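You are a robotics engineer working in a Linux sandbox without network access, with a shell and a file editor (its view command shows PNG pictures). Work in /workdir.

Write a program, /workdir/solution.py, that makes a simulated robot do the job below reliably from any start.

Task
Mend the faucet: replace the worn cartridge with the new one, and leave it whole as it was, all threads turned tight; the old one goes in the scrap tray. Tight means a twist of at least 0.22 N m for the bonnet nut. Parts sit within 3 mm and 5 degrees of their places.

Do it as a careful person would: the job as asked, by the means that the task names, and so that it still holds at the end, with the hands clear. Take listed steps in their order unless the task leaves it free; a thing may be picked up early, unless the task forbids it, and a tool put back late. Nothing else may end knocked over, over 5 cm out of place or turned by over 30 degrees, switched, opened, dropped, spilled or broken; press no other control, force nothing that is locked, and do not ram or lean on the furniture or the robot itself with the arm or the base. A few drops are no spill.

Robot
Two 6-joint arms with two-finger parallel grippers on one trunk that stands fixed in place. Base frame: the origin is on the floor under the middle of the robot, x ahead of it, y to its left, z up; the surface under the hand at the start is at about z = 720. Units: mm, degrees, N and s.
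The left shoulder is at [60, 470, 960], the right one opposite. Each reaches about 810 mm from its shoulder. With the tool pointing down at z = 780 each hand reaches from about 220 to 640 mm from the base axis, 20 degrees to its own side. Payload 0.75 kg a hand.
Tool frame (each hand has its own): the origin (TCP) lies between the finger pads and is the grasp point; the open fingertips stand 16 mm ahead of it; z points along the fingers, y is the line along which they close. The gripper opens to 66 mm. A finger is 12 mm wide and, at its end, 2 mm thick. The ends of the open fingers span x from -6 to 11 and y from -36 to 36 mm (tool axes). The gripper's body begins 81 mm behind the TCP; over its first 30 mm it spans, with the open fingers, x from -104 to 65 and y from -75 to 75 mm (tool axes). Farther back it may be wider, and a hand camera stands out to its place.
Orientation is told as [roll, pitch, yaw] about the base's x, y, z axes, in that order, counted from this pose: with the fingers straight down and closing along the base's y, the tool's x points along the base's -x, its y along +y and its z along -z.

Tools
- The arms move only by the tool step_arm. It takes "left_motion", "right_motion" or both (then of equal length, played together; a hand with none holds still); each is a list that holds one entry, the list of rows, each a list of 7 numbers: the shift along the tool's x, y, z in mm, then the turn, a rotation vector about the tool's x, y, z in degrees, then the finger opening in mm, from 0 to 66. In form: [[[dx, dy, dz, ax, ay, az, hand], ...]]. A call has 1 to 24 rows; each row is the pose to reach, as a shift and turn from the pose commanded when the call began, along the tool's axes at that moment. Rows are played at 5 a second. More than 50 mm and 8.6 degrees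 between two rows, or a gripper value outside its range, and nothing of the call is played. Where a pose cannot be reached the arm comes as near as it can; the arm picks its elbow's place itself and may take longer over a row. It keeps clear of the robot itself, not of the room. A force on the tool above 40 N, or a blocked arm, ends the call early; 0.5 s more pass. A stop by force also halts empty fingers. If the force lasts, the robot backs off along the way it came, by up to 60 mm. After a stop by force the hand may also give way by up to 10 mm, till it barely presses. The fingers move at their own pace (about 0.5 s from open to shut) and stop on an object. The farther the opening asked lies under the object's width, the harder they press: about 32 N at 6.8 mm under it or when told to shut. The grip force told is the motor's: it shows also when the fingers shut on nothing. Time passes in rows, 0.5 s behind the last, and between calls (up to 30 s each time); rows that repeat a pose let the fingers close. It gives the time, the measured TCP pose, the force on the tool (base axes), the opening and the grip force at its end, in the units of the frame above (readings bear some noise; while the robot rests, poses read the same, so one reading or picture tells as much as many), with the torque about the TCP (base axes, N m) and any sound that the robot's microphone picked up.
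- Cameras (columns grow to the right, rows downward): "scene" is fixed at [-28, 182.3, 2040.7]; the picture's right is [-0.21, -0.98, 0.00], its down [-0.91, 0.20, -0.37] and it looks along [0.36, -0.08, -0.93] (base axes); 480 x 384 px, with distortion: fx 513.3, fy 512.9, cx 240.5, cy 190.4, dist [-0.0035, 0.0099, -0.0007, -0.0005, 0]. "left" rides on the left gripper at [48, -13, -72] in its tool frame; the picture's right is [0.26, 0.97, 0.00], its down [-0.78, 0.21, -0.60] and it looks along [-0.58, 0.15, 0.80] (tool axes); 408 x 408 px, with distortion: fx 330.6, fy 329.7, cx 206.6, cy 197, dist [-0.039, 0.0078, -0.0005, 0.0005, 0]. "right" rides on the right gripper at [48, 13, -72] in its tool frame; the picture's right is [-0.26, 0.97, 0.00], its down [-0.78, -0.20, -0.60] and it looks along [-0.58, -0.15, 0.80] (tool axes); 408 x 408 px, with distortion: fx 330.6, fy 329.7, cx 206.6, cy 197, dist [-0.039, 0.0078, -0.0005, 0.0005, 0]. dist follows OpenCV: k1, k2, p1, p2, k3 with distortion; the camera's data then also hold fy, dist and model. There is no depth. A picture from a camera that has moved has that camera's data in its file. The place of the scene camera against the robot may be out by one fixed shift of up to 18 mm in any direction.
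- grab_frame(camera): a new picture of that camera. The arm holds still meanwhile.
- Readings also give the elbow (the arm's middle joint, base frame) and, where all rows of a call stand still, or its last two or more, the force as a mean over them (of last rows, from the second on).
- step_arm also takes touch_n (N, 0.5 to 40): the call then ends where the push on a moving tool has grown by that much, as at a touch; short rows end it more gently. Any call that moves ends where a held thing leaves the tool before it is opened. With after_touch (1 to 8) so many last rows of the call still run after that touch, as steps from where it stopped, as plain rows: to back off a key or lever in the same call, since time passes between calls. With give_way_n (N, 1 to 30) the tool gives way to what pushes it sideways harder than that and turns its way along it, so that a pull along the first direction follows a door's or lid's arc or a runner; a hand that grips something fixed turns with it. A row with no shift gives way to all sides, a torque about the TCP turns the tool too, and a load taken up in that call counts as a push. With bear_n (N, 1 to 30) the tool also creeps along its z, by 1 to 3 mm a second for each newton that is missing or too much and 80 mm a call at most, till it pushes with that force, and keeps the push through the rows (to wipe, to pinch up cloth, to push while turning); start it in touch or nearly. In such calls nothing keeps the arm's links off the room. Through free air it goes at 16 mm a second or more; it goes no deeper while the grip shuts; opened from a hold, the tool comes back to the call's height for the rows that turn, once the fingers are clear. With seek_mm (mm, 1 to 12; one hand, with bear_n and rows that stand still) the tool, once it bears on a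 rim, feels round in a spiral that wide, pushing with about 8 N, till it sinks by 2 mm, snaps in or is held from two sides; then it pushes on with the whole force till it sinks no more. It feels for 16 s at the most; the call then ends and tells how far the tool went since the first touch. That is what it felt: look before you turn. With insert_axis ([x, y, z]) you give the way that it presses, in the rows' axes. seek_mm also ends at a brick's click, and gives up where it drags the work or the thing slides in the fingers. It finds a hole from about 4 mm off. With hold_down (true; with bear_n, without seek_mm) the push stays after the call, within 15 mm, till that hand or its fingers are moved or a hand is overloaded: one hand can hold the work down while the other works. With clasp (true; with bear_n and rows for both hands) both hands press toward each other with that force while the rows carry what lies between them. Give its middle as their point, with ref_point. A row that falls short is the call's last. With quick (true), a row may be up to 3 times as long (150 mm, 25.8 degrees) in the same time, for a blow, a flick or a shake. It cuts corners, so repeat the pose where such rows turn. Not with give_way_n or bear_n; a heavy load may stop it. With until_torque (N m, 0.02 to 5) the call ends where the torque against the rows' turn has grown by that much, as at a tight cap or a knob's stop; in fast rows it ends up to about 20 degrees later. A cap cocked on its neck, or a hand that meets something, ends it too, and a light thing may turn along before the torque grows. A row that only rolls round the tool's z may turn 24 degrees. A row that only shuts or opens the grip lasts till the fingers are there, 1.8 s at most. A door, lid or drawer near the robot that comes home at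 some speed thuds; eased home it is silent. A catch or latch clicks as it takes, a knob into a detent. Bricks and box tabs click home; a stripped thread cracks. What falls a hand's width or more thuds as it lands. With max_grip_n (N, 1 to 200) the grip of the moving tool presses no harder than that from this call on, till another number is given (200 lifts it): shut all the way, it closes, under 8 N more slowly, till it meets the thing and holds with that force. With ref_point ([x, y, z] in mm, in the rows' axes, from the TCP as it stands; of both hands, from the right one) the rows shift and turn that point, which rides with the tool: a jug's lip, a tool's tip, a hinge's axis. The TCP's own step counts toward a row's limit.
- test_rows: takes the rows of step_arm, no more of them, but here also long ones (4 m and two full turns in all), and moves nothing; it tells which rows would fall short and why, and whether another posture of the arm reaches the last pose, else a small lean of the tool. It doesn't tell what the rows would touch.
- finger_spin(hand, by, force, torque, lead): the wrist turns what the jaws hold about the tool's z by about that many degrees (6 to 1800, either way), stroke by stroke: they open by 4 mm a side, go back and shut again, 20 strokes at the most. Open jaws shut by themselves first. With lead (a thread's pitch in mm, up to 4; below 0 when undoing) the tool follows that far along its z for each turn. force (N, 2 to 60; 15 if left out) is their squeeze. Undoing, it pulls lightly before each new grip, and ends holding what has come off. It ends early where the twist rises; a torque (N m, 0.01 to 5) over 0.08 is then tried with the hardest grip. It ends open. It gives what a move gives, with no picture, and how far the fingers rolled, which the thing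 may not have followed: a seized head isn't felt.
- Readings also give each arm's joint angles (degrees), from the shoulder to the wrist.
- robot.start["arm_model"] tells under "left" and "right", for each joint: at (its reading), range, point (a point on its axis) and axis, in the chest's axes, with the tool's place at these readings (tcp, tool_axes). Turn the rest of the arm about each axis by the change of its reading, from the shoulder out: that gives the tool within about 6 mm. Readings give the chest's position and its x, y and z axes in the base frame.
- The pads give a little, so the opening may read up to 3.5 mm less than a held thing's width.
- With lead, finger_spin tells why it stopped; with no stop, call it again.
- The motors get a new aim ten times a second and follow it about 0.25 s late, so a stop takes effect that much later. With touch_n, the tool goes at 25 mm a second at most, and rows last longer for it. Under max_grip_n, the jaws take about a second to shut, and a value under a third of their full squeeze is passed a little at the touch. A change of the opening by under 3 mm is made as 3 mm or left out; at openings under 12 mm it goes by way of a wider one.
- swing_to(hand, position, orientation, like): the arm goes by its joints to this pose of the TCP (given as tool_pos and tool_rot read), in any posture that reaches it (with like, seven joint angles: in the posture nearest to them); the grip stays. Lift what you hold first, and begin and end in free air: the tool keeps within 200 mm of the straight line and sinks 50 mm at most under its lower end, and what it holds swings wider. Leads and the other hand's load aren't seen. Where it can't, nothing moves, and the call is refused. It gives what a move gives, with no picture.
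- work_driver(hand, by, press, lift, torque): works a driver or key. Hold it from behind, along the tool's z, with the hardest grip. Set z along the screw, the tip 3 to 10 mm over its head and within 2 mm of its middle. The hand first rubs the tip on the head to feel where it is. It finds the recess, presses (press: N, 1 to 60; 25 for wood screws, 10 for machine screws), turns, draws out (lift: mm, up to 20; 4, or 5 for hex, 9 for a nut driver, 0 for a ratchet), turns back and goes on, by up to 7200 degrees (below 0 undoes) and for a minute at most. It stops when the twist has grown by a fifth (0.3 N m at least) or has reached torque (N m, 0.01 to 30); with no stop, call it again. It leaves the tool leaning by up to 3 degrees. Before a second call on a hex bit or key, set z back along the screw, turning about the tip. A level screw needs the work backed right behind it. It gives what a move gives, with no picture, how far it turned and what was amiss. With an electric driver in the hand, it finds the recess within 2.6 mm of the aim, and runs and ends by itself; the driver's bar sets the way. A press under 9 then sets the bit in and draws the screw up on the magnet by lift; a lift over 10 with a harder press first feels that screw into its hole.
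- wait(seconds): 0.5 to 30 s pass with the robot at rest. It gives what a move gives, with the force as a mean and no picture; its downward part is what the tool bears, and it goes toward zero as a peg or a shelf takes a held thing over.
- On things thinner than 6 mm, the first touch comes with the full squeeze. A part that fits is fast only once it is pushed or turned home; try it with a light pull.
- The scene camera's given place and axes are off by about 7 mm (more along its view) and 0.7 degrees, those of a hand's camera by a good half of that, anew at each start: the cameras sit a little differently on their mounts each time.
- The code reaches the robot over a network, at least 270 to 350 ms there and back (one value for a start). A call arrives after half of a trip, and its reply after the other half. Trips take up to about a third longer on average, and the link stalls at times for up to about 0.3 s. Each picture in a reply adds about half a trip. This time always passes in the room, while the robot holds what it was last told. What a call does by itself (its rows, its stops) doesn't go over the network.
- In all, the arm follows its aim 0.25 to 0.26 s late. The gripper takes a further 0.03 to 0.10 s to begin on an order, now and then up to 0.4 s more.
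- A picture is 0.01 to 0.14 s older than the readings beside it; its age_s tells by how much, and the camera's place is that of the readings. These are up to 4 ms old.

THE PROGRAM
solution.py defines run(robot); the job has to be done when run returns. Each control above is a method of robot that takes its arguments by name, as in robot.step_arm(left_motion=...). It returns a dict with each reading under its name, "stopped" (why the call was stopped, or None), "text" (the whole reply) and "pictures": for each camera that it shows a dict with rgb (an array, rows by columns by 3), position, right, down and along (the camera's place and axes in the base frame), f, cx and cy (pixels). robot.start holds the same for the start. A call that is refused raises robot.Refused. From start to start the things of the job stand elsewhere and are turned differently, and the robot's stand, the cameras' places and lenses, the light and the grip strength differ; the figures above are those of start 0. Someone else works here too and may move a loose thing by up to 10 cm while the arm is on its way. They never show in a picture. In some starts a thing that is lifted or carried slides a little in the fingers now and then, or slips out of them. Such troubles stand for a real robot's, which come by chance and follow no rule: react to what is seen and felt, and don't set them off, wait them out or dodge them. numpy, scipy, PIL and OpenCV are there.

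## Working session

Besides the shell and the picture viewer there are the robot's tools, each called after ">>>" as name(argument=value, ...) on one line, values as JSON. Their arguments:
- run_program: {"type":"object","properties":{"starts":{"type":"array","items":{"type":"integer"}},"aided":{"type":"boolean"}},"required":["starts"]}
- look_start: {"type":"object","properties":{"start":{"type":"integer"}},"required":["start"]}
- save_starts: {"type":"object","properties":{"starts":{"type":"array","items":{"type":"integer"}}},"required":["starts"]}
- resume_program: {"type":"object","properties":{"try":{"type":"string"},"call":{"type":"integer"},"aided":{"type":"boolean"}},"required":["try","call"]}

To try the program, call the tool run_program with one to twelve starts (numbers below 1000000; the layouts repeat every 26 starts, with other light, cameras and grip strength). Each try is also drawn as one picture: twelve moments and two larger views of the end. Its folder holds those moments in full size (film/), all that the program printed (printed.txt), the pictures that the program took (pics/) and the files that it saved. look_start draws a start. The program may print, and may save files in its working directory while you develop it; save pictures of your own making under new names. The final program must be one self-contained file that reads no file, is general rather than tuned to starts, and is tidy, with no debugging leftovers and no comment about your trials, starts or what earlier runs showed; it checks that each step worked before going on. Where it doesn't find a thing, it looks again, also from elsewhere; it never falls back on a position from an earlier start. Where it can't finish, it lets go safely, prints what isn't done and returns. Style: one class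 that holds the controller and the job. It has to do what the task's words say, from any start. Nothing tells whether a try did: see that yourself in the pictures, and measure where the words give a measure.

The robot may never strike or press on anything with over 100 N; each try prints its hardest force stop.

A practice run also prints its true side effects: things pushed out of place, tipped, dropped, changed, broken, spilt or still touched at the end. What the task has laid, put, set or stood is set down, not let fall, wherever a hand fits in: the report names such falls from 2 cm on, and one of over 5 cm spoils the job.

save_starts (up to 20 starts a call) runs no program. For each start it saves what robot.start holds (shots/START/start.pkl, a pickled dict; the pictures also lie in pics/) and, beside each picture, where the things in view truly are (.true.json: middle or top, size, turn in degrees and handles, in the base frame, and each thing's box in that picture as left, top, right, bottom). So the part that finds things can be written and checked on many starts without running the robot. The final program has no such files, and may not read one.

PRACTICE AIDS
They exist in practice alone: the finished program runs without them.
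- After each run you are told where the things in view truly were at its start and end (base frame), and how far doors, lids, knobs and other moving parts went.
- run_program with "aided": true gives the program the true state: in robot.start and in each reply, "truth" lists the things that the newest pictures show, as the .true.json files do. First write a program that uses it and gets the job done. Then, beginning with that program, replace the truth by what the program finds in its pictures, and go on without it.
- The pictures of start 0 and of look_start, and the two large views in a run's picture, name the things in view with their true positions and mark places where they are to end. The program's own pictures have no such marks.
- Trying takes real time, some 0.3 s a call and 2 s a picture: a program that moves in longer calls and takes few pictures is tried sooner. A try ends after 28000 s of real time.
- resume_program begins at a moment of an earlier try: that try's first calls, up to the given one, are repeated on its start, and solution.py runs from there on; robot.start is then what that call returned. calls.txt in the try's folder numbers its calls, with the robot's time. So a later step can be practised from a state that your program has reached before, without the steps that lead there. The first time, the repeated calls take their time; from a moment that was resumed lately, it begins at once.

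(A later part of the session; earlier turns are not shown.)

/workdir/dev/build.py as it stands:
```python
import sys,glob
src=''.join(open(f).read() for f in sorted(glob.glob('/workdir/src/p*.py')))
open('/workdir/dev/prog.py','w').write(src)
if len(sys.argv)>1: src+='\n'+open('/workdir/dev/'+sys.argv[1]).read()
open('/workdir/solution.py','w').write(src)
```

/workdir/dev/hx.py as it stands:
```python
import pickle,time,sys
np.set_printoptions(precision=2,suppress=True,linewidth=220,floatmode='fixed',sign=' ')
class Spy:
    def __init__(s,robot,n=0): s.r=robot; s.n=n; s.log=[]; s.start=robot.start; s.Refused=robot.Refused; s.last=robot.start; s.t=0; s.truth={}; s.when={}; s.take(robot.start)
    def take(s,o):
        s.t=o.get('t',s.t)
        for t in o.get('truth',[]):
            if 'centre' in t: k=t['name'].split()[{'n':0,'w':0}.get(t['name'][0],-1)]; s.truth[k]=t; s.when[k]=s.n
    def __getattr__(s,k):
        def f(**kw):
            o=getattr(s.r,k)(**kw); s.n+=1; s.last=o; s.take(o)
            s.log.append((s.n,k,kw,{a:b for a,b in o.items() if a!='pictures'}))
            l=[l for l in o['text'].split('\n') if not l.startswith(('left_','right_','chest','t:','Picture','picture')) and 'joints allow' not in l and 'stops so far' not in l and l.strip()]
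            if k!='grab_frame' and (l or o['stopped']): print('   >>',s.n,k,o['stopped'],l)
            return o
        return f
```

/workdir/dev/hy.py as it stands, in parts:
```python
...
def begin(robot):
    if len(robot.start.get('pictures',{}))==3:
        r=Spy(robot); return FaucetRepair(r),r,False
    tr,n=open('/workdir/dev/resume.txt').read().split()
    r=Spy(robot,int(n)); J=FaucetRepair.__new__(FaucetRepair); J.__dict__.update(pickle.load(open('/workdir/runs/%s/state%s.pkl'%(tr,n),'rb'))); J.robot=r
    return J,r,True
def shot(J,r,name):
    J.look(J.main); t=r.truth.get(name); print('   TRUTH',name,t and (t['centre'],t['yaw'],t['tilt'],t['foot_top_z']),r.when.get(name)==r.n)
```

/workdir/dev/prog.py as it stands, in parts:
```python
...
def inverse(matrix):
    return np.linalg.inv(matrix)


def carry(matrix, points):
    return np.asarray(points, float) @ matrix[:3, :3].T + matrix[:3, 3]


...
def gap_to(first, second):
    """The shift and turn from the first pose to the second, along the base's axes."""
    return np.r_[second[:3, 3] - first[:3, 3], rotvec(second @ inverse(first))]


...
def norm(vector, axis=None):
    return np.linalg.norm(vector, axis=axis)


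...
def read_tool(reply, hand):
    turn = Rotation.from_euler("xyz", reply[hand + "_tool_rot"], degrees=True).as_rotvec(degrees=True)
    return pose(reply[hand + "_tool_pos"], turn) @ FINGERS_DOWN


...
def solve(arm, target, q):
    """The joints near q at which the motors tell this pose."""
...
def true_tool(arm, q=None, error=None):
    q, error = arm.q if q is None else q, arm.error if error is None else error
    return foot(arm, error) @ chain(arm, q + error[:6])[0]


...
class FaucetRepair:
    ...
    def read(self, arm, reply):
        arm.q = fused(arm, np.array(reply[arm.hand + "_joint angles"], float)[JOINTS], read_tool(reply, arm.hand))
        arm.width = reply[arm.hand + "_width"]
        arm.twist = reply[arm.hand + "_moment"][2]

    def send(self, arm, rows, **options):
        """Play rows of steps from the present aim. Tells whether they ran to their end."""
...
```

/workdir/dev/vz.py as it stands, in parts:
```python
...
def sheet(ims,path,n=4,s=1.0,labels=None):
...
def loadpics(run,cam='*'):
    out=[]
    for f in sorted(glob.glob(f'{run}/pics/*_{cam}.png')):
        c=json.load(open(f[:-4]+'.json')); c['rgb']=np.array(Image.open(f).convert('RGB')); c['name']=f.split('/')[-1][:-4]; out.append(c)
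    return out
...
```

```bash
cd /workdir && cut -c1-230 runs/028_start1/printed.txt | sed 's/; the commanded.*//' 
```

```text
 157-158 t343 grip l w 9.0 hold [ -0.48   0.00 -70.48  -0.09  -0.94 179.85]
=== state 158 gripped
   TRUTH worn ([402.0, 119.0, 854.0], -45.0, 0, [815.0, 892.0]) True
0 f 0.0 True True off [-0.28  0.12 -0.03  0.03  0.09 -0.10] dq [-0.00  0.00 -0.00  0.05  0.08 -0.12] lead [ 0.01 -2.97 -1.10 -0.01  0.79  0.03] F [1.6, -4.0, -11.7]
1 f 1.5 True True off [-1.01  0.57  0.26  0.18  0.32 -0.09] dq [-0.00  0.01 -0.07  0.11  0.42 -0.13] lead [ 0.02 -3.40 -1.22 -0.25  0.38  0.34] F [1.9, -5.2, -14.8]
2 f 3.2 True True off [-0.55  0.40  1.10  0.19  0.21  0.09] dq [ 0.01 -0.02 -0.20  0.02  0.49  0.09] lead [ 0.02 -3.88 -1.29 -0.32 -0.35  0.23] F [-7.1, 6.0, -19.0]
3 f 5.1 True True off [ 0.14 -0.29  3.43  0.10  0.12  0.08] dq [ 0.01 -0.07 -0.58  0.02  0.80  0.08] lead [-0.01 -4.47 -1.15 -0.37 -0.82  0.01] F [-8.3, 5.9, -21.3]
   TRUTH worn ([403.0, 119.0, 857.0], -45.0, 0, [818.0, 895.0]) True
4 f 5.1 True True off [ 0.24 -0.34  3.97  0.10  0.12  0.09] dq [ 0.00 -0.08 -0.67  0.02  0.91  0.08] lead [-0.01 -4.74 -1.06 -0.37 -0.75 -0.15] F [-6.9, 5.2, -22.6]
5 f 7.2 True True off [ 0.46 -0.51  4.28  0.11  0.06 -0.04] dq [ 0.02 -0.07 -0.74 -0.04  0.94 -0.01] lead [-0.03 -5.52 -1.03 -0.35 -0.96 -0.21] F [3.7, -4.4, -21.2]
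6 f 9.6 True True off [ 0.30 -0.80  4.55  0.12 -0.01 -0.12] dq [ 0.08 -0.10 -0.75 -0.09  0.92 -0.02] lead [-0.14 -6.36 -1.07 -0.31 -1.13 -0.07] F [3.6, -5.2, -24.7]
7 f 12.3 False True off [ 0.29 -0.90  4.72  0.10 -0.02 -0.12] dq [ 0.09 -0.11 -0.76 -0.09  0.93 -0.01] lead [-0.34 -6.92 -0.98 -0.25 -1.27 -0.03] F [-0.1, -3.2, -26.6]
   TRUTH worn ([403.0, 119.0, 858.0], -45.0, 1, [819.0, 897.0]) True
8 f 12.3 False True off [ 0.34 -1.12  5.25  0.03 -0.08 -0.13] dq [ 0.10 -0.17 -0.77 -0.08  0.90 -0.01] lead [-0.41 -7.16 -0.52 -0.09 -1.35 -0.05] F [15.3, -17.2, -19.7]
9 f 12.3 True True off [ 0.16 -0.94  5.15  0.05 -0.07 -0.13] dq [ 0.10 -0.20 -0.70 -0.08  0.88 -0.01] lead [-0.49 -7.53 -0.18  0.01 -1.36 -0.01] F [17.3, -20.7, -22.5]
10 f 15.4 False True off [ 0.54 -0.93  4.97 -0.15 -0.21 -0.09] dq [ 0.05 -0.30 -0.48 -0.05  0.52 -0.03] lead [-0.51 -7.64  0.00  0.11 -1.08  0.02] F [23.4, -27.7, -12.2]
   >> 173 step_arm stopped in row 2 (left hand): the arm was blocked
11 f 15.4 False False off [ 0.59 -0.40  5.28 -0.17 -0.23 -0.03] dq [ 0.01 -0.40 -0.37 -0.05  0.49 -0.01] lead [-0.51 -7.55 -0.55  0.17 -0.91  0.09] F [2.9, -3.1, 2.9]
   TRUTH worn ([403.0, 119.0, 859.0], -45.0, 1, [820.0, 897.0]) True
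   >> 175 step_arm stopped in row 3 (left hand): the arm was blocked
12 f 15.4 False False off [ 0.52 -0.48  5.34 -0.21 -0.19  0.09] dq [-0.00 -0.41 -0.37  0.01  0.50  0.08] lead [-0.48 -7.53 -0.99  0.22 -0.61 -0.08] F [4.4, -2.2, 2.7]
   >> 176 step_arm stopped in row 3 (left hand): the arm was blocked
13 f 15.4 False False off [ 0.74  0.03  5.51 -0.45 -0.02 -0.02] dq [-0.18 -0.49 -0.26  0.32  0.42 -0.31] lead [-0.29 -7.55 -1.25 -0.18 -0.28  0.08] F [3.0, -3.0, 2.8]
   >> 177 step_arm stopped in row 3 (left hand): the arm was blocked
14 f 15.4 True False off [ 0.61 -0.09  7.20  0.06 -0.32  0.34] dq [ 0.07 -0.50 -0.58 -0.29  0.90  0.50] lead [-0.18 -8.04 -1.40 -0.03  0.04 -0.15] F [3.4, -2.9, 3.1]
   >> 178 step_arm stopped in row 3 (left hand): the arm was blocked
15 f 15.4 True False off [ 0.51  0.14  9.43 -0.06  0.09 -0.10] dq [-0.09 -0.55 -0.95  0.11  1.52 -0.23] lead [-0.29 -8.07 -1.23  0.04 -0.14 -0.22] F [3.2, -3.0, 1.4]
   TRUTH worn ([403.0, 119.0, 863.0], -45.0, 0, [824.0, 901.0]) True
   >> 180 step_arm stopped in row 3 (left hand): the force on the tool passed its limit at 40 N (the readings are from after the stop)
16 f 15.4 False False off [ 0.32  0.11  9.70 -0.12 -0.19 -0.12] dq [-0.01 -0.75 -0.66 -0.06  1.19 -0.12] lead [-0.11 -7.62 -1.45 -0.10  0.13  0.24] F [3.3, -2.7, 0.9]
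   >> 181 step_arm stopped in row 3 (left hand): the force on the tool passed its limit at 40 N (the readings are from after the stop)
17 f 15.4 True False off [ 0.27  0.24  9.48 -0.11 -0.22 -0.03] dq [-0.00 -0.78 -0.57 -0.09  1.11 -0.01] lead [-0.21 -7.96 -1.93  0.10  0.84  0.23] F [2.8, -1.8, 1.7]
   >> 182 step_arm stopped in row 3 (left hand): the arm was blocked
18 f 18.8 False False off [ 0.33 -0.20 13.91  0.03 -0.03  0.26] dq [ 0.02 -0.82 -1.38 -0.05  2.20  0.28] lead [-0.22 -7.64 -1.25  0.25 -0.01 -0.09] F [3.6, -2.5, 3.8]
   >> 183 step_arm stopped in row 3 (left hand): the force on the tool passed its limit at 40 N (the readings are from after the stop)
19 f 18.8 False False off [ 0.20  0.51 14.97 -0.03  0.04 -0.03] dq [-0.07 -1.00 -1.28  0.06  2.29 -0.13] lead [-0.16 -7.97 -1.77  0.17  0.58 -0.27] F [4.6, -2.9, 5.0]
   TRUTH worn ([402.0, 119.0, 868.0], -45.0, 1, [829.0, 907.0]) True
   >> 185 step_arm stopped in row 3 (left hand): the arm was blocked
20 f 18.8 False False off [ 0.82 -0.36 20.52  0.01  0.08 -0.05] dq [-0.05 -1.08 -2.27  0.06  3.41 -0.13] lead [ 0.06 -7.93 -0.98  0.02 -0.30  0.15] F [3.2, -3.0, 4.4]
   >> 186 step_arm stopped in row 3 (left hand): the force on the tool passed its limit at 40 N (the readings are from after the stop)
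21 f 18.8 False False off [ 0.06 -0.15 20.70  0.09 -0.12 -0.00] dq [ 0.08 -1.28 -1.95 -0.15  3.21  0.10] lead [ 0.03 -8.02 -1.48  0.13  0.55  0.09] F [2.0, -0.7, 0.4]
   >> 187 step_arm stopped in row 3 (left hand): the force on the tool passed its limit at 40 N (the readings are from after the stop)
22 f 18.8 False False off [-0.32 -0.11 20.87  0.11 -0.02  0.07] dq [ 0.09 -1.29 -1.96 -0.09  3.32  0.17] lead [-0.25 -8.21 -1.54  0.38  0.50 -0.40] F [2.3, -0.2, 0.3]
   >> 188 step_arm stopped in row 3 (left hand): the arm was blocked
23 f 18.8 False False off [ 0.59 -0.28 23.75  0.12  0.00  0.14] dq [ 0.02 -1.29 -2.55 -0.08  3.92  0.17] lead [-0.29 -8.23 -0.96  0.46 -0.12 -0.59] F [2.9, -2.1, 2.1]
   TRUTH worn ([403.0, 119.0, 877.0], -45.0, 0, [838.0, 915.0]) True
   >> 190 step_arm stopped in row 3 (left hand): the arm was blocked
24 f 18.8 False False off [ 0.32 -0.14 24.02 -0.15  0.26 -0.13] dq [-0.12 -1.37 -2.46  0.31  3.90 -0.34] lead [-0.17 -8.10 -0.89  0.18 -0.08 -0.21] F [1.2, -0.5, 0.0]
   >> 191 step_arm stopped in row 3 (left hand): the force on the tool passed its limit at 40 N (the readings are from after the stop)
25 f 18.8 False False off [ 0.53 -0.10 24.00 -0.23  0.05 -0.15] dq [-0.10 -1.49 -2.26  0.22  3.61 -0.33] lead [ 0.24 -8.07 -0.88 -0.25 -0.02  0.45] F [2.6, -1.1, 0.7]
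   >> 192 step_arm stopped in row 3 (left hand): the force on the tool passed its limit at 40 N (the readings are from after the stop)
26 f 18.8 False False off [-0.44 -0.09 24.67  0.19 -0.21  0.04] dq [ 0.17 -1.57 -2.24 -0.29  3.81  0.28] lead [ 0.10 -8.35 -1.23  0.06  0.29  0.10] F [-1.3, 0.6, -1.6]
   >> 193 step_arm stopped in row 3 (left hand): the arm was blocked
27 f 18.8 False False off [ 0.27  0.39 24.90 -0.31  0.26  0.02] dq [-0.20 -1.58 -2.27  0.43  3.81 -0.32] lead [-0.01 -8.33 -1.34 -0.17  0.45  0.07] F [1.2, 0.2, 0.5]
   TRUTH worn ([402.0, 119.0, 878.0], -45.0, 1, [839.0, 916.0]) True
   >> 195 step_arm stopped in row 3 (left hand): the force on the tool passed its limit at 40 N (the readings are from after the stop)
28 f 18.8 False False off [-0.20 -0.05 26.13  0.14 -0.11  0.23] dq [ 0.11 -1.61 -2.47 -0.18  4.10  0.37] lead [ 0.23 -8.28 -1.27 -0.10  0.29  0.02] F [3.5, -2.7, 4.8]
   >> 196 step_arm stopped in row 3 (left hand): the force on the tool passed its limit at 40 N (the readings are from after the stop)
29 f 18.8 False False off [-0.38  0.09 26.46 -0.03 -0.15 -0.09] dq [ 0.08 -1.77 -2.26 -0.08  3.91 -0.01] lead [-0.01 -8.17 -1.61  0.11  0.64 -0.29] F [1.7, 0.1, -0.1]
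   >> 197 step_arm stopped in row 3 (left hand): the arm was blocked
30 f 18.8 False False off [ 3.58 -3.11 41.94 -0.85 -1.04 -0.19] dq [ 0.04 -2.38 -4.26 -0.15  5.31 -0.14] lead [-0.04 -7.45  0.15  0.25 -0.54  0.04] F [4.8, -3.7, 3.6]
```

```bash
cd /workdir && cat > dev/x5.py <<'E'
exec(open('/workdir/dev/hy.py').read())
def run(robot):
    J,r,resumed=begin(robot)
    arm=J.main
    t0=true_tool(arm); q0=arm.q.copy()
    for k,f in enumerate((4,7,10,13,16,19,22)):
        ok=J.send(arm,[np.zeros(6)]*24,bear_n=f,insert_axis=[0,0,-1],give_way_n=2)
        print(k,'t',r.t,'f %.1f'%f,ok,'off',gap_to(t0,true_tool(arm)),'dq',arm.q-q0,'F',r.last[arm.hand+'_ft_force'],arm.width)
        shot(J,r,'worn')
        if true_tool(arm)[2,3]-t0[2,3]>38: break
    pickle.dump(r.log,open('log.pkl','wb'))
E
echo "028_start1 158" > dev/resume.txt; python dev/build.py x5.py
```

```text
(no output)
```

>>> resume_program(try="028_start1", call=158, aided=true)

```text
start 1: the program ran to its end; ended at 386 s after 14 calls; force stops 1, the hardest at 40 N; side effects: faucet worn is still touched; picture: runs/029_start1/film.png
truly, at the start (base frame, mm): new cartridge middle [480.0, 8.0, 758.0], turned -52.0 degrees; trim dome middle [403.0, 120.0, 856.0], turned -45.0 degrees; faucet lever middle [381.0, 98.0, 892.0], turned -45.0 degrees; scrap tray top [513.0, -130.0, 724.0], turned -70.0 degrees; scrap tray middle [513.0, -130.0, 734.0], turned -70.0 degrees
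truly, at the end (base frame, mm): new cartridge middle [480.0, 8.0, 758.0], turned -52.0 degrees; bonnet nut middle [421.0, 349.0, 731.0], turned -2.0 degrees; trim dome middle [490.0, 279.0, 736.0], turned -114.0 degrees; faucet lever middle [305.0, 346.0, 739.0], turned -119.0 degrees; worn cartridge middle [401.0, 120.0, 859.0], turned -45.0 degrees; scrap tray top [513.0, -130.0, 724.0], turned -70.0 degrees; scrap tray middle [513.0, -130.0, 734.0], turned -70.0 degrees; faucet leaflet middle [708.0, 317.0, 853.0], turned -57.0 degrees
0 t 348.5 f 4.0 True off [-1.05  0.81  0.58  0.34  0.34 -0.01] dq [ 0.02  0.03 -0.17  0.01  0.62  0.00] F [-1.5, 1.3, -10.3] 9.0
   TRUTH worn ([402.0, 120.0, 854.0], -45.0, 1, [815.0, 893.0]) True
1 t 354.7 f 7.0 True off [-1.22  0.80  0.69  0.48  0.47 -0.06] dq [ 0.04  0.13 -0.37  0.00  0.92 -0.02] F [-1.6, 1.2, -14.3] 9.0
   TRUTH worn ([402.0, 120.0, 854.0], -45.0, 1, [815.0, 893.0]) True
2 t 360.8 f 10.0 True off [-1.36  0.93  1.11  0.62  0.61 -0.06] dq [ 0.04  0.20 -0.57  0.00  1.24 -0.02] F [0.3, -2.3, -17.2] 9.0
   TRUTH worn ([401.0, 119.0, 854.0], -45.0, 1, [815.0, 893.0]) True
3 t 367.0 f 13.0 True off [-1.53  1.15  2.14  0.68  0.81 -0.14] dq [-0.01  0.20 -0.78  0.11  1.63 -0.19] F [3.8, -5.3, -20.0] 9.2
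   TRUTH worn ([401.0, 120.0, 855.0], -45.0, 2, [816.0, 895.0]) True
4 t 373.2 f 16.0 True off [-1.80  1.02  3.45  0.69  0.81 -0.20] dq [ 0.03  0.10 -0.87  0.11  1.83 -0.21] F [9.3, -9.1, -23.4] 9.2
   TRUTH worn ([401.0, 120.0, 857.0], -45.0, 2, [817.0, 896.0]) True
5 t 379.4 f 19.0 True off [-2.15  1.20  4.57  0.71  0.84 -0.21] dq [ 0.04 -0.02 -0.89  0.12  2.01 -0.21] F [15.3, -15.8, -27.2] 9.2
   TRUTH worn ([401.0, 120.0, 858.0], -45.0, 2, [819.0, 897.0]) True
   >> 171 step_arm stopped in row 24 (left hand): the force on the tool passed its limit at 40 N (the readings are from after the stop); the commanded pose is now the measured one ['stopped in row 24 (left hand): the force on the tool passed its limit at 40 N (the readings are from after the stop); the commanded pose is now the measured one']
6 t 385.5 f 22.0 False off [-1.60  1.29  5.84  0.83  0.58 -0.23] dq [ 0.10 -0.10 -1.00 -0.16  2.10 -0.09] F [3.2, -3.4, 1.2] 9.2
   TRUTH worn ([401.0, 120.0, 859.0], -45.0, 2, [820.0, 898.0]) True
```

```bash
cd /workdir && cat > dev/x5.py <<'E'
exec(open('/workdir/dev/hy.py').read())
def run(robot):
    J,r,resumed=begin(robot)
    arm=J.main
    t0=true_tool(arm); q0=arm.q.copy()
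    for k in range(22):
        ok=J.send(arm,[np.array([0,0,-2.,0,0,0]),np.array([0,0,-4.,0,0,0])])
        print(k,'t',r.t,ok,'off',gap_to(t0,true_tool(arm)),'dq',arm.q-q0,'lead',solve(arm,arm.aim,arm.q)-arm.q,'F',r.last[arm.hand+'_ft_force'],r.last[arm.hand+'_moment'],arm.width)
        if k%5==4: shot(J,r,'worn')
        if true_tool(arm)[2,3]-t0[2,3]>38 or not ok: break
    pickle.dump(r.log,open('log.pkl','wb'))
E
echo "028_start1 158" > dev/resume.txt; python dev/build.py x5.py
```

```text
(no output)
```

>>> resume_program(try="028_start1", call=158, aided=true)

```text
start 1: the program ran to its end; ended at 366 s after 20 calls; force stops 0; side effects: faucet worn is still touched; picture: runs/030_start1/film.png
truly, at the start (base frame, mm): new cartridge middle [480.0, 8.0, 758.0], turned -52.0 degrees; trim dome middle [403.0, 120.0, 856.0], turned -45.0 degrees; faucet lever middle [381.0, 98.0, 892.0], turned -45.0 degrees; scrap tray top [513.0, -130.0, 724.0], turned -70.0 degrees; scrap tray middle [513.0, -130.0, 734.0], turned -70.0 degrees
truly, at the end (base frame, mm): new cartridge middle [480.0, 8.0, 758.0], turned -52.0 degrees; bonnet nut middle [421.0, 349.0, 731.0], turned -2.0 degrees; trim dome middle [490.0, 279.0, 736.0], turned -114.0 degrees; faucet lever middle [305.0, 346.0, 739.0], turned -119.0 degrees; worn cartridge middle [400.0, 121.0, 906.0], turned -45.0 degrees; scrap tray top [513.0, -130.0, 724.0], turned -70.0 degrees; scrap tray middle [513.0, -130.0, 734.0], turned -70.0 degrees; faucet leaflet middle [708.0, 317.0, 853.0], turned -57.0 degrees
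[-4.0, 5.7, -21.5] [-0.45, -0.49, -0.02] 9.0
   TRUTH worn ([401.0, 120.0, 858.0], -45.0, 2, [819.0, 897.0]) True
5 t 350.8 True off [-1.71  1.15  5.12  0.91  0.90 -0.07] dq [ 0.05  0.14 -1.27  0.01  2.41 -0.03] lead [ 0.03 -3.16 -1.24  0.12  1.32 -0.17] F [-0.5, 0.8, -21.1] [-0.54, -0.54, -0.03] 9.2
6 t 352.1 True off [-2.12  1.03  8.42  1.18  1.15 -0.11] dq [ 0.10  0.14 -1.94  0.01  3.45 -0.02] lead [-0.01 -3.39 -0.99  0.13  0.92 -0.18] F [-1.8, 2.2, -21.6] [-0.54, -0.56, 0.0] 9.2
7 t 353.3 True off [-2.28  1.19  8.96  1.23  1.20 -0.11] dq [ 0.10  0.11 -1.99  0.01  3.60 -0.02] lead [ 0.00 -3.57 -1.36  0.13  1.41 -0.19] F [1.8, -0.6, -23.3] [-0.53, -0.58, -0.06] 9.2
8 t 354.7 True off [-2.46  1.38 12.07  1.48  1.41 -0.12] dq [ 0.11  0.10 -2.58 -0.02  4.53 -0.01] lead [ 0.00 -3.77 -1.20  0.16  1.12 -0.19] F [0.2, 0.3, -23.3] [-0.48, -0.6, -0.03] 9.5
9 t 355.9 True off [-2.44  1.35 14.53  1.63  1.55 -0.13] dq [ 0.11  0.10 -3.08 -0.02  5.23 -0.02] lead [ 0.01 -3.97 -1.15  0.16  1.07 -0.19] F [0.7, 0.7, -23.9] [-0.51, -0.56, -0.03] 9.5
   TRUTH worn ([401.0, 120.0, 867.0], -45.0, 3, [828.0, 907.0]) True
10 t 357.8 True off [-2.67  1.63 15.32  1.74  1.65 -0.12] dq [ 0.11  0.08 -3.20 -0.02  5.51 -0.02] lead [ 0.02 -4.14 -1.50  0.17  1.44 -0.20] F [3.2, -0.9, -24.4] [-0.57, -0.66, -0.02] 9.7
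11 t 359.1 True off [-2.86  1.65 18.46  1.94  1.85 -0.14] dq [ 0.12  0.08 -3.81 -0.01  6.41 -0.02] lead [ 0.02 -4.32 -1.36  0.16  1.20 -0.20] F [2.8, -0.8, -23.9] [-0.52, -0.59, 0.0] 9.7
12 t 360.3 True off [-2.83  1.44 21.28  2.00  1.92 -0.15] dq [ 0.14  0.02 -4.27 -0.00  7.02 -0.02] lead [ 0.02 -4.44 -1.39  0.16  1.25 -0.20] F [2.5, -1.4, -24.0] [-0.48, -0.58, 0.01] 9.7
13 t 361.6 True off [-3.13  2.03 22.97  2.22  2.12 -0.14] dq [ 0.12  0.01 -4.57 -0.01  7.63 -0.03] lead [ 0.05 -4.59 -1.59  0.17  1.31 -0.20] F [3.8, -3.5, -25.2] [-0.56, -0.61, 0.0] 9.7
14 t 362.8 True off [-2.68  1.51 27.28  2.27  2.19 -0.10] dq [ 0.12 -0.01 -5.38  0.01  8.54 -0.00] lead [ 0.05 -4.72 -1.30  0.15  1.07 -0.23] F [6.2, -4.4, -21.2] [-0.5, -0.57, -0.02] 9.7
   TRUTH worn ([400.0, 120.0, 880.0], -45.0, 3, [841.0, 919.0]) True
15 t 364.5 True off [-2.32  1.03 31.37  2.28  2.21 -0.11] dq [ 0.13 -0.08 -6.07  0.01  9.32 -0.00] lead [ 0.06 -4.81 -1.14  0.15  0.97 -0.23] F [3.9, -3.8, -21.5] [-0.43, -0.5, 0.04] 9.5
16 t 365.7 True off [-2.87  1.63 54.33  1.09  1.04 -0.14] dq [ 0.15 -2.50 -6.50 -0.00 10.50 -0.02] lead [ 0.05 -2.53 -1.26  0.16  0.47 -0.22] F [1.0, -0.3, -6.5] [-0.2, -0.27, -0.03] 9.0
```

```bash
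cd /workdir && cut -c1-260 runs/030_start1/printed.txt | sed 's/; the commanded.*//' 
```

```text
0 t 344.1 True off [-0.14  0.20 -0.19  0.04  0.04  0.00] dq [-0.00  0.01  0.02 -0.00  0.03 -0.00] lead [ 0.03 -1.79 -0.67  0.11  0.59 -0.17] F [-0.3, 0.3, -4.7] [-0.27, -0.22, 0.0] 9.0
1 t 345.3 True off [-1.05  0.94  0.36  0.32  0.32 -0.01] dq [ 0.01  0.01 -0.08  0.01  0.53  0.00] lead [ 0.03 -2.05 -0.91  0.11  0.70 -0.18] F [-5.7, 5.9, -14.6] [-0.41, -0.45, -0.03] 9.0
2 t 346.6 True off [-1.40  0.98  2.56  0.56  0.54 -0.06] dq [ 0.04  0.03 -0.57  0.00  1.32 -0.03] lead [ 0.01 -2.33 -0.78  0.12  0.53 -0.16] F [-7.5, 6.8, -19.1] [-0.4, -0.46, 0.0] 9.0
3 t 347.8 True off [-1.47  0.93  3.02  0.67  0.66 -0.07] dq [ 0.05  0.10 -0.79  0.01  1.63 -0.02] lead [ 0.01 -2.65 -0.94  0.12  0.84 -0.16] F [-5.6, 6.4, -20.0] [-0.44, -0.51, -0.05] 9.0
4 t 349.0 True off [-1.45  0.96  4.54  0.81  0.79 -0.07] dq [ 0.04  0.13 -1.15  0.01  2.15 -0.03] lead [ 0.03 -2.92 -0.96  0.12  0.95 -0.16] F [-4.0, 5.7, -21.5] [-0.45, -0.49, -0.02] 9.0
   TRUTH worn ([401.0, 120.0, 858.0], -45.0, 2, [819.0, 897.0]) True
5 t 350.8 True off [-1.71  1.15  5.12  0.91  0.90 -0.07] dq [ 0.05  0.14 -1.27  0.01  2.41 -0.03] lead [ 0.03 -3.16 -1.24  0.12  1.32 -0.17] F [-0.5, 0.8, -21.1] [-0.54, -0.54, -0.03] 9.2
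6 t 352.1 True off [-2.12  1.03  8.42  1.18  1.15 -0.11] dq [ 0.10  0.14 -1.94  0.01  3.45 -0.02] lead [-0.01 -3.39 -0.99  0.13  0.92 -0.18] F [-1.8, 2.2, -21.6] [-0.54, -0.56, 0.0] 9.2
7 t 353.3 True off [-2.28  1.19  8.96  1.23  1.20 -0.11] dq [ 0.10  0.11 -1.99  0.01  3.60 -0.02] lead [ 0.00 -3.57 -1.36  0.13  1.41 -0.19] F [1.8, -0.6, -23.3] [-0.53, -0.58, -0.06] 9.2
8 t 354.7 True off [-2.46  1.38 12.07  1.48  1.41 -0.12] dq [ 0.11  0.10 -2.58 -0.02  4.53 -0.01] lead [ 0.00 -3.77 -1.20  0.16  1.12 -0.19] F [0.2, 0.3, -23.3] [-0.48, -0.6, -0.03] 9.5
9 t 355.9 True off [-2.44  1.35 14.53  1.63  1.55 -0.13] dq [ 0.11  0.10 -3.08 -0.02  5.23 -0.02] lead [ 0.01 -3.97 -1.15  0.16  1.07 -0.19] F [0.7, 0.7, -23.9] [-0.51, -0.56, -0.03] 9.5
   TRUTH worn ([401.0, 120.0, 867.0], -45.0, 3, [828.0, 907.0]) True
10 t 357.8 True off [-2.67  1.63 15.32  1.74  1.65 -0.12] dq [ 0.11  0.08 -3.20 -0.02  5.51 -0.02] lead [ 0.02 -4.14 -1.50  0.17  1.44 -0.20] F [3.2, -0.9, -24.4] [-0.57, -0.66, -0.02] 9.7
11 t 359.1 True off [-2.86  1.65 18.46  1.94  1.85 -0.14] dq [ 0.12  0.08 -3.81 -0.01  6.41 -0.02] lead [ 0.02 -4.32 -1.36  0.16  1.20 -0.20] F [2.8, -0.8, -23.9] [-0.52, -0.59, 0.0] 9.7
12 t 360.3 True off [-2.83  1.44 21.28  2.00  1.92 -0.15] dq [ 0.14  0.02 -4.27 -0.00  7.02 -0.02] lead [ 0.02 -4.44 -1.39  0.16  1.25 -0.20] F [2.5, -1.4, -24.0] [-0.48, -0.58, 0.01] 9.7
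13 t 361.6 True off [-3.13  2.03 22.97  2.22  2.12 -0.14] dq [ 0.12  0.01 -4.57 -0.01  7.63 -0.03] lead [ 0.05 -4.59 -1.59  0.17  1.31 -0.20] F [3.8, -3.5, -25.2] [-0.56, -0.61, 0.0] 9.7
14 t 362.8 True off [-2.68  1.51 27.28  2.27  2.19 -0.10] dq [ 0.12 -0.01 -5.38  0.01  8.54 -0.00] lead [ 0.05 -4.72 -1.30  0.15  1.07 -0.23] F [6.2, -4.4, -21.2] [-0.5, -0.57, -0.02] 9.7
   TRUTH worn ([400.0, 120.0, 880.0], -45.0, 3, [841.0, 919.0]) True
15 t 364.5 True off [-2.32  1.03 31.37  2.28  2.21 -0.11] dq [ 0.13 -0.08 -6.07  0.01  9.32 -0.00] lead [ 0.06 -4.81 -1.14  0.15  0.97 -0.23] F [3.9, -3.8, -21.5] [-0.43, -0.5, 0.04] 9.5
16 t 365.7 True off [-2.87  1.63 54.33  1.09  1.04 -0.14] dq [ 0.15 -2.50 -6.50 -0.00 10.50 -0.02] lead [ 0.05 -2.53 -1.26  0.16  0.47 -0.22] F [1.0, -0.3, -6.5] [-0.2, -0.27, -0.03] 9.0
```

```bash
cd /workdir && tail -22 runs/027_start0/printed.txt | cut -c1-220; ls runs/027_start0/pics | grep png | tail -8; cat dev/ds.py dev/vz.py dev/sh.py
```

```text
=== state 379 ('dome', 'faucet')
 379-379 t797 plan  ('dome', 'faucet') left tool [ 461.65  280.38  744.96] tilt 0 -> faucet
 384-385 t816 sight l dome True | est-true [ 6.02  1.65  0.29] yaw 125/-56 tilt 0/0
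 386-386 t820 settle l off [-1.29  1.05  0.56  0.13  0.05 -0.09]
 387-387 t822 settle l off [-0.75 -0.02  0.95 -0.05  0.09 -0.05]
 387-388 t823 grip l w 55.9 hold [ -0.03   0.00 -26.18  -0.15  -0.08  -0.44]
 389-390 t826 check_hold l w 55.9 hold [ -0.20  -0.05 -26.06  -0.16  -0.14  -0.47] | est-true [ 5.63  2.35  0.35] yaw 125/-56 tilt 0/0
 393-394 check_hold RAISES the dome is not seen in the fingers
Traceback (most recent call last):
  File "solution.py", line 1372, in run
    save(J,r,STEPS[J.done]); J.bring(*STEPS[J.done]); J.done+=1
                             ~~~~~~~^^^^^^^^^^^^^^^^
  File "solution.py", line 1352, in bring
    self.fit(arm)
    ~~~~~~~~^^^^^
  File "solution.py", line 1273, in fit
    self.check_hold(arm)
    ~~~~~~~~~~~~~~~^^^^^
  File "<string>", line 8, in g
  File "solution.py", line 1091, in check_hold
    raise RuntimeError("the %s is not seen in the fingers" % NAMES[arm.held])
RuntimeError: the dome is not seen in the fingers
319_left.png
323_left.png
356_left.png
362_left.png
367_left.png
437_left.png
442_left.png
446_left.png
import sys; sys.path[:0]=['/workdir/dev']
from prog import *; import pickle,glob,time
from vz import sheet,loadpics
np.set_printoptions(precision=2,suppress=True,linewidth=220,floatmode='fixed',sign=' ')
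def data(s):
    run=glob.glob(f'/workdir/runs/0{18 if s<4 else 19 if s<15 else 20}_start{s}')[0]
    st,views,truth,arms,places=pickle.load(open(run+'/log.pkl','rb'))
    c=[c for c in loadpics(run,'scene') if not c['name'].startswith('000')][0]
    t=truth['lever']; yaw=t['yaw']-90; F=np.array(t['centre'][:2])-30.5*np.array([np.cos(np.radians(yaw)),np.sin(np.radians(yaw))])
    return SimpleNamespace(st=st,views=views,truth=truth,arms=arms,places=places,scene=c,faucet=upright((*F,720),yaw))
def overlay(im,view,group,place,col=(0,255,0),s=1):
    p,_=seen_edges(view,group,place,()); 
    for u in project(view,carry(place,p)): cv2.circle(im,tuple(np.int32(((u+.5)*s-.5)*16)),8,col,-1,cv2.LINE_AA,4)
import numpy as np, cv2, pickle, json, glob
from PIL import Image
def proj(c,P):
    P=np.atleast_2d(np.array(P,float))-np.array(c['position'])
    x=P@np.array(c['right']);y=P@np.array(c['down']);z=P@np.array(c['along'])
    x=x/z;y=y/z;k1,k2,p1,p2,k3=c['dist'];r=x*x+y*y;g=1+k1*r+k2*r*r+k3*r**3
    xd=x*g+2*p1*x*y+p2*(r+2*x*x);yd=y*g+p1*(r+2*y*y)+2*p2*x*y
    return np.c_[c['f']*xd+c['cx'],c['fy']*yd+c['cy']]
def sheet(ims,path,n=4,s=1.0,labels=None):
    ims=[cv2.resize(np.ascontiguousarray(i),None,fx=s,fy=s,interpolation=cv2.INTER_CUBIC) for i in ims]
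    h=max(i.shape[0] for i in ims);w=max(i.shape[1] for i in ims)
    n=min(n,len(ims))
    W=np.zeros((h*((len(ims)+n-1)//n),w*n,3),np.uint8)
    for k,i in enumerate(ims):
        if i.ndim==2: i=np.dstack([i]*3)
        if labels: cv2.putText(i,str(labels[k]),(3,14),0,.45,(255,255,0),1)
        W[h*(k//n):h*(k//n)+i.shape[0],w*(k%n):w*(k%n)+i.shape[1]]=i
    Image.fromarray(W).save(path)
def loadpics(run,cam='*'):
    out=[]
    for f in sorted(glob.glob(f'{run}/pics/*_{cam}.png')):
        c=json.load(open(f[:-4]+'.json')); c['rgb']=np.array(Image.open(f).convert('RGB')); c['name']=f.split('/')[-1][:-4]; out.append(c)
    return out
def circ(c,r,n=48):
    t=np.linspace(0,2*np.pi,n+1); return np.array(c)+np.c_[r*np.cos(t),r*np.sin(t),0*t]
def poly(im,uv,col=(0,255,0),s=1):
    cv2.polylines(im,[np.round(((uv+.5)*s-.5)*16).astype(np.int32)],False,col,1,cv2.LINE_AA,4)
import sys; sys.path.insert(0,'/workdir/dev')
from vz import *
run=glob.glob('/workdir/runs/%03d_*'%int(sys.argv[1]))[0]; cam=sys.argv[2]; n=int(sys.argv[3]); s=float(sys.argv[4])
P=loadpics(run,cam if cam!='all' else '*')
if len(sys.argv)>5:
    a,b=map(int,sys.argv[5].split(':')); P=[c for c in P if a<=int(c['name'].split('_')[0])<=b]
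else: P=[c for c in P if not c['name'].startswith('000')]
sheet([c['rgb'] for c in P],'/workdir/v/t.png',n,s,[c['name'] for c in P]); print([c['name'] for c in P])
```

```bash
cd /workdir && python - <<'E'
import sys; sys.path.insert(0,'dev')
from vz import *
P=loadpics('runs/027_start0','left')[-3:]
sheet([c['rgb'] for c in P],'v/t.png',3,1.2,[c['name'] for c in P])
E
tail -3 runs/027_start0/calls.txt | cut -c1-200; grep -n "state" runs/027_start0/printed.txt
```

```text
392 834.1 s step_arm
393 836.1 s step_arm
394 836.5 s grab_frame
19:=== state 27 ('lever', 'table')
33:=== state 62 ('dome', 'table')
47:=== state 95 ('nut', 'table')
88:=== state 151 ('worn', 'tray')
112:=== state 235 ('new', 'faucet')
137:=== state 306 ('nut', 'faucet')
192:=== state 379 ('dome', 'faucet')
```

View /workdir/v/t.png

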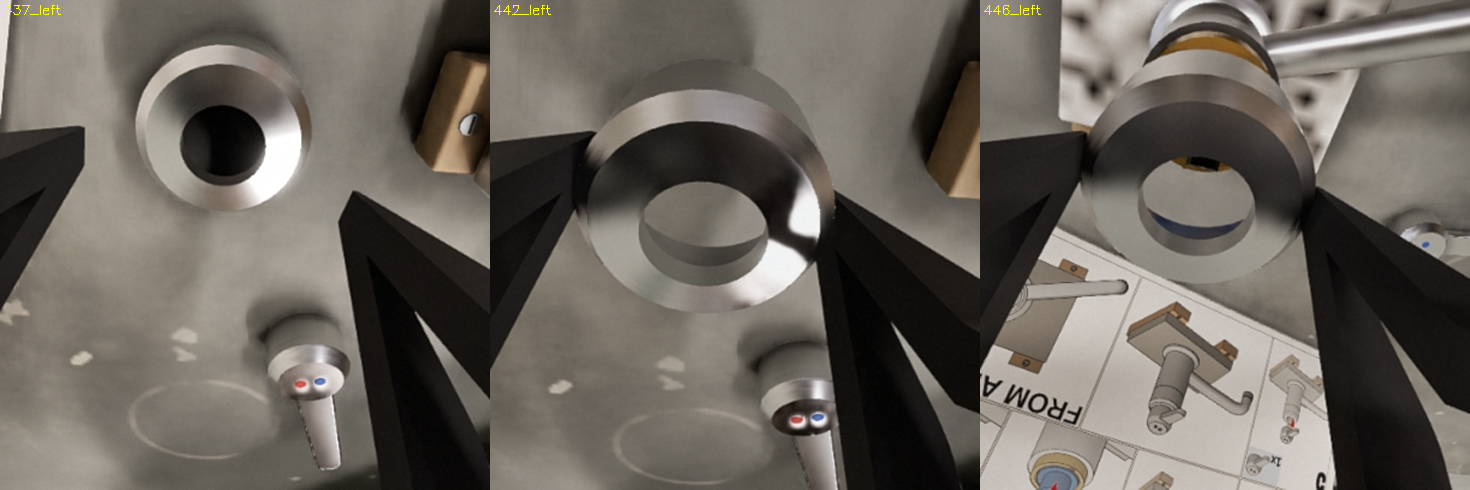

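```bash
cd /workdir/dev && cat > t7.py <<'E'
from ds import *
import glob,sys
# held part's true pose against the read tool pose, at every picture
for run in sorted(glob.glob('/workdir/runs/027_*')):
    L=pickle.load(open(run+'/log.pkl','rb')); last={}
    print(run)
    for n,k,kw,o in L:
        if k!='grab_frame':
            h=kw.get('hand') or ('left' if 'left_motion' in kw else 'right'); last[h]=o
        elif kw['camera'] in last and last[kw['camera']][kw['camera']+'_width']<62:
            h=kw['camera']; T=read_tool(last[h],h)
            for t in o.get('truth',[]):
                if 'centre' in t:
                    p=carry(inverse(T),t['centre'])
                    if norm(p)<48 and 'tray' not in t['name']: print('  ',n,h,t['name'],p,'tilt',t['tilt'],'w',last[h][h+'_width'])
E
python t7.py | head -90
```

```text
/workdir/runs/027_start0
   46 left faucet lever [33.31 -1.41  5.67] tilt 0 w 43.0
   51 left faucet lever [29.62 -0.82  8.84] tilt 5 w 43.0
   78 left trim dome [ 3.50 -1.99 11.10] tilt 0 w 55.9
   83 left trim dome [-0.93 -1.24 11.02] tilt 0 w 55.9
   135 left bonnet nut [ 1.80 -1.46 12.79] tilt 1 w 50.3
   140 left bonnet nut [-1.87 -0.49 12.61] tilt 0 w 50.3
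   186 left worn cartridge [ 3.82 -1.35 33.22] tilt 1 w 9.0
   191 left worn cartridge [-2.05 -3.63 33.68] tilt 1 w 9.0
   216 right worn cartridge [ 6.60 -0.51 30.18] tilt 1 w 9.0
   221 right worn cartridge [-0.15  3.26 30.80] tilt 1 w 9.0
   223 right worn cartridge [  1.36   3.23  30.31] tilt 1 w 9.0
   249 left new cartridge [ 4.41 -3.40 32.09] tilt 1 w 9.0
   253 left new cartridge [ 2.33 -0.53 36.95] tilt 1 w 9.0
   274 left new cartridge [  4.59   0.76  32.64] tilt 0 w 9.0
   277 left new cartridge [ 4.89 -1.75 32.47] tilt 1 w 9.0
   315 left bonnet nut [  1.29   0.65  11.41] tilt 0 w 50.3
   319 left bonnet nut [ 2.70 -1.01 11.91] tilt 0 w 50.3
   390 left trim dome [  2.15   1.65  11.20] tilt 0 w 55.9
   394 left trim dome [ 3.38 -1.14 21.53] tilt 0 w 55.9
/workdir/runs/027_start1
   45 left faucet lever [ 33.40   0.38   0.53] tilt 0 w 42.9
   50 left faucet lever [31.91 -1.72  3.74] tilt 0 w 42.9
   77 left trim dome [ 0.45  0.41  8.40] tilt 0 w 55.9
   82 left trim dome [-0.59 -0.55  9.78] tilt 0 w 55.9
   135 left bonnet nut [ 1.01 -0.48 10.37] tilt 0 w 50.4
   140 left bonnet nut [-0.01 -1.18 12.27] tilt 0 w 50.4
/workdir/runs/027_start2
   42 left faucet lever [ 30.55   1.21   3.04] tilt 0 w 43.0
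   46 left faucet lever [ 31.08   0.68   3.06] tilt 0 w 43.0
   69 left trim dome [-0.75  1.00 11.33] tilt 0 w 55.8
   73 left trim dome [  0.64   1.38  10.82] tilt 0 w 55.8
   134 left bonnet nut [-0.48  1.14  8.93] tilt 1 w 50.2
   137 left bonnet nut [-0.41  1.52  9.71] tilt 0 w 50.2
   175 left worn cartridge [  1.08   0.87  30.81] tilt 0 w 8.8
   179 left worn cartridge [  1.65   0.79  29.21] tilt 1 w 8.8
   201 right worn cartridge [-2.36  1.69 33.91] tilt 0 w 8.8
   206 right worn cartridge [ 2.98 -4.60 33.55] tilt 2 w 8.8
   208 right worn cartridge [ 3.24 -4.06 32.79] tilt 2 w 8.8
/workdir/runs/027_start3
   45 left faucet lever [ 28.55   0.44   2.84] tilt 0 w 42.9
   50 left faucet lever [31.86 -0.09  5.55] tilt 4 w 42.9
   75 left trim dome [-2.99  1.56 10.37] tilt 0 w 55.8
   80 left trim dome [ 0.86  1.67  9.58] tilt 0 w 55.8
   124 left bonnet nut [-2.86  2.54 13.15] tilt 0 w 50.3
   128 left bonnet nut [-3.24  1.02 12.88] tilt 0 w 50.3
/workdir/runs/027_start5
   42 right faucet lever [28.30 -5.89  4.74] tilt 0 w 43.0
   46 right faucet lever [32.12 -4.25  4.55] tilt 0 w 43.0
   70 right trim dome [-2.27 -6.30 11.81] tilt 0 w 55.6
   74 right trim dome [ 0.45 -2.63 11.77] tilt 0 w 55.6
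   119 right bonnet nut [-2.05 -6.35 13.00] tilt 0 w 50.4
   123 right bonnet nut [ 0.28 -0.86 12.29] tilt 0 w 50.4
   154 right worn cartridge [ 0.01 -7.63 35.43] tilt 0 w 8.8
   158 right worn cartridge [ 3.31 -3.34 35.46] tilt 1 w 8.8
   160 right worn cartridge [ 3.78 -2.56 35.73] tilt 1 w 8.8
   185 right new cartridge [-1.74  3.73 31.57] tilt 0 w 8.8
   190 right new cartridge [ 1.16 -7.09 31.47] tilt 0 w 8.8
   225 right bonnet nut [ 0.49 -1.38 12.77] tilt 0 w 49.3
   229 right bonnet nut [-1.53 -6.60 13.50] tilt 0 w 49.3
   289 right trim dome [ 0.18 -3.49 12.93] tilt 0 w 55.6
   293 right trim dome [-1.49 -6.40 13.41] tilt 0 w 55.6
   317 right faucet lever [32.38 -2.77  4.04] tilt 0 w 43.0
   321 right faucet lever [28.86 -5.79  4.57] tilt 1 w 43.0
/workdir/runs/027_start6
   47 left faucet lever [ 22.97   1.44   6.19] tilt 0 w 43.1
   52 left faucet lever [ 33.33   3.93   2.99] tilt 0 w 43.1
   81 left trim dome [-8.34  3.43 12.36] tilt 0 w 55.8
   86 left trim dome [  2.31   6.02  11.44] tilt 0 w 55.8
   136 left bonnet nut [-8.04  3.42 13.70] tilt 1 w 50.2
   141 left bonnet nut [  2.12   4.44  13.02] tilt 0 w 50.2
```

```bash
cd /workdir && tail -12 runs/027_start2/printed.txt | cut -c1-200; grep -n -A3 "state 217" runs/027_start2/printed.txt | cut -c1-250; cat dev/t3.py dev/tp.py
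```

```text
    arm, target = self.pick(name, goal)
                  ~~~~~~~~~^^^^^^^^^^^^
  File "solution.py", line 1220, in pick
    arm, tool, target = self.approach(name, goal)
                        ~~~~~~~~~~~~~^^^^^^^^^^^^
  File "solution.py", line 1206, in approach
    arm, tool, hover, target = self.plan(name, goal)
                               ~~~~~~~~~^^^^^^^^^^^^
  File "<string>", line 8, in g
  File "solution.py", line 1178, in plan
    raise RuntimeError("neither arm can bring the %s to the %s" % (NAMES[name], goal))
RuntimeError: neither arm can bring the new cartridge to the faucet
112:=== state 217 ('new', 'faucet')
113- 217-217 t445 plan  ('new', 'faucet') left tool [ 466.00   41.74  788.85] tilt 10 -> (np.float64(341.51528411447754), np.float64(-4.766927789214833), np.float64(720.0))
114- 222-223 t462 sight l new True | est-true [-4.84 -4.19 -0.51] yaw -46/134 tilt 0/0
115- 223-223 plan RAISES neither arm can bring the new cartridge to the faucet
from ds import *
class R: pass
s=int(sys.argv[1])
d=data(s); r=R(); r.start=d.st; J=FaucetRepair(r)
for a,b in zip(J.arms,d.arms): a.error=b.error; a.q=J.berth(a)
J.fitted=[]
J.put_faucet(d.faucet); J.main=min(J.arms,key=lambda a:norm(a.shoulder-d.faucet[:3,3]))
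v=make_view(d.scene,camera_pose(d.scene)); J.places['leaflet']=leaflet_guess(v,d.faucet)[1]; print(J.places['leaflet'][:3,3])
J.places['tray']=upright((*d.truth['tray']['centre'][:2],720),d.truth['tray']['yaw'])
t=d.truth['new']; J.places['new']=upright((*t['centre'][:2],720),t['yaw']+90)
for arm in J.arms:
  for tilt in range(-60,61,6):
    for turn,g in zip((0,90,-90,180),grasps('new',[tilt])):
        tool=J.places['new']@g; q=joints_for(arm,tool)
        if q is None: continue
        hov=joints_for(arm,raised(tool,50),q) is not None
        res={n:max([m for m in range(-30,30,2) if J.clear(arm,[q],m,but=tuple(k for k in J.places if k!=n))],default=-99) for n in ('faucet','leaflet','tray','trunk')}
        print(arm.hand,tilt,turn,'%.0f'%stretch(arm,tool),hov,res)
# offline planning test on all layouts
from ds import *
class R: pass
for s in (map(int,sys.argv[1:]) if len(sys.argv)>1 else range(26)):
    d=data(s); r=R(); r.start=d.st; J=FaucetRepair(r)
    for a,b in zip(J.arms,d.arms): a.error=b.error; a.q=J.berth(a)
    J.put_faucet(d.faucet); J.main=min(J.arms,key=lambda a:norm(a.shoulder-d.faucet[:3,3]))
    v=make_view(d.scene,camera_pose(d.scene)); J.places['leaflet']=leaflet_guess(v,d.faucet)[1]
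    J.places['tray']=upright((*d.truth['tray']['centre'][:2],720),d.truth['tray']['yaw'])
    t=d.truth['new']; J.places['new']=upright((*t['centre'][:2],720),t['yaw']+90)
    out=[]; t0=time.time()
    try:
      for name,goal in [("lever","table"),("dome","table"),("nut","table"),("worn","tray"),("new","faucet"),("nut","faucet"),("dome","faucet"),("lever","faucet")]:
        for k in range(4):
            arm,tool,hover,target=J.plan(name,goal); hold=inverse(tool)@J.places[name]
            place,h2=J.landing(arm,name,target,hold)
            arm.q=hover
            if name in J.fitted: J.fitted.remove(name)
            arm.held,arm.hold=name,hold
            J.route(arm,h2); arm.held=None; arm.q=h2
            J.places[name]=place
            if target=='faucet': J.fitted.append(name)
            out.append('%s/%s%s%s'%(name,arm.hand[0],'' if tilt_of(tool@FINGERS_DOWN)<1 else '~%d'%round(tilt_of(tool@FINGERS_DOWN)),'' if target=='faucet' else np.int32(carry(inverse(d.faucet),place[:3,3])[:2])))
            if target==goal: break
    except RuntimeError as e: out.append('FAIL '+str(e))
    print(s,'%.1fs'%(time.time()-t0),*out,flush=True)
```

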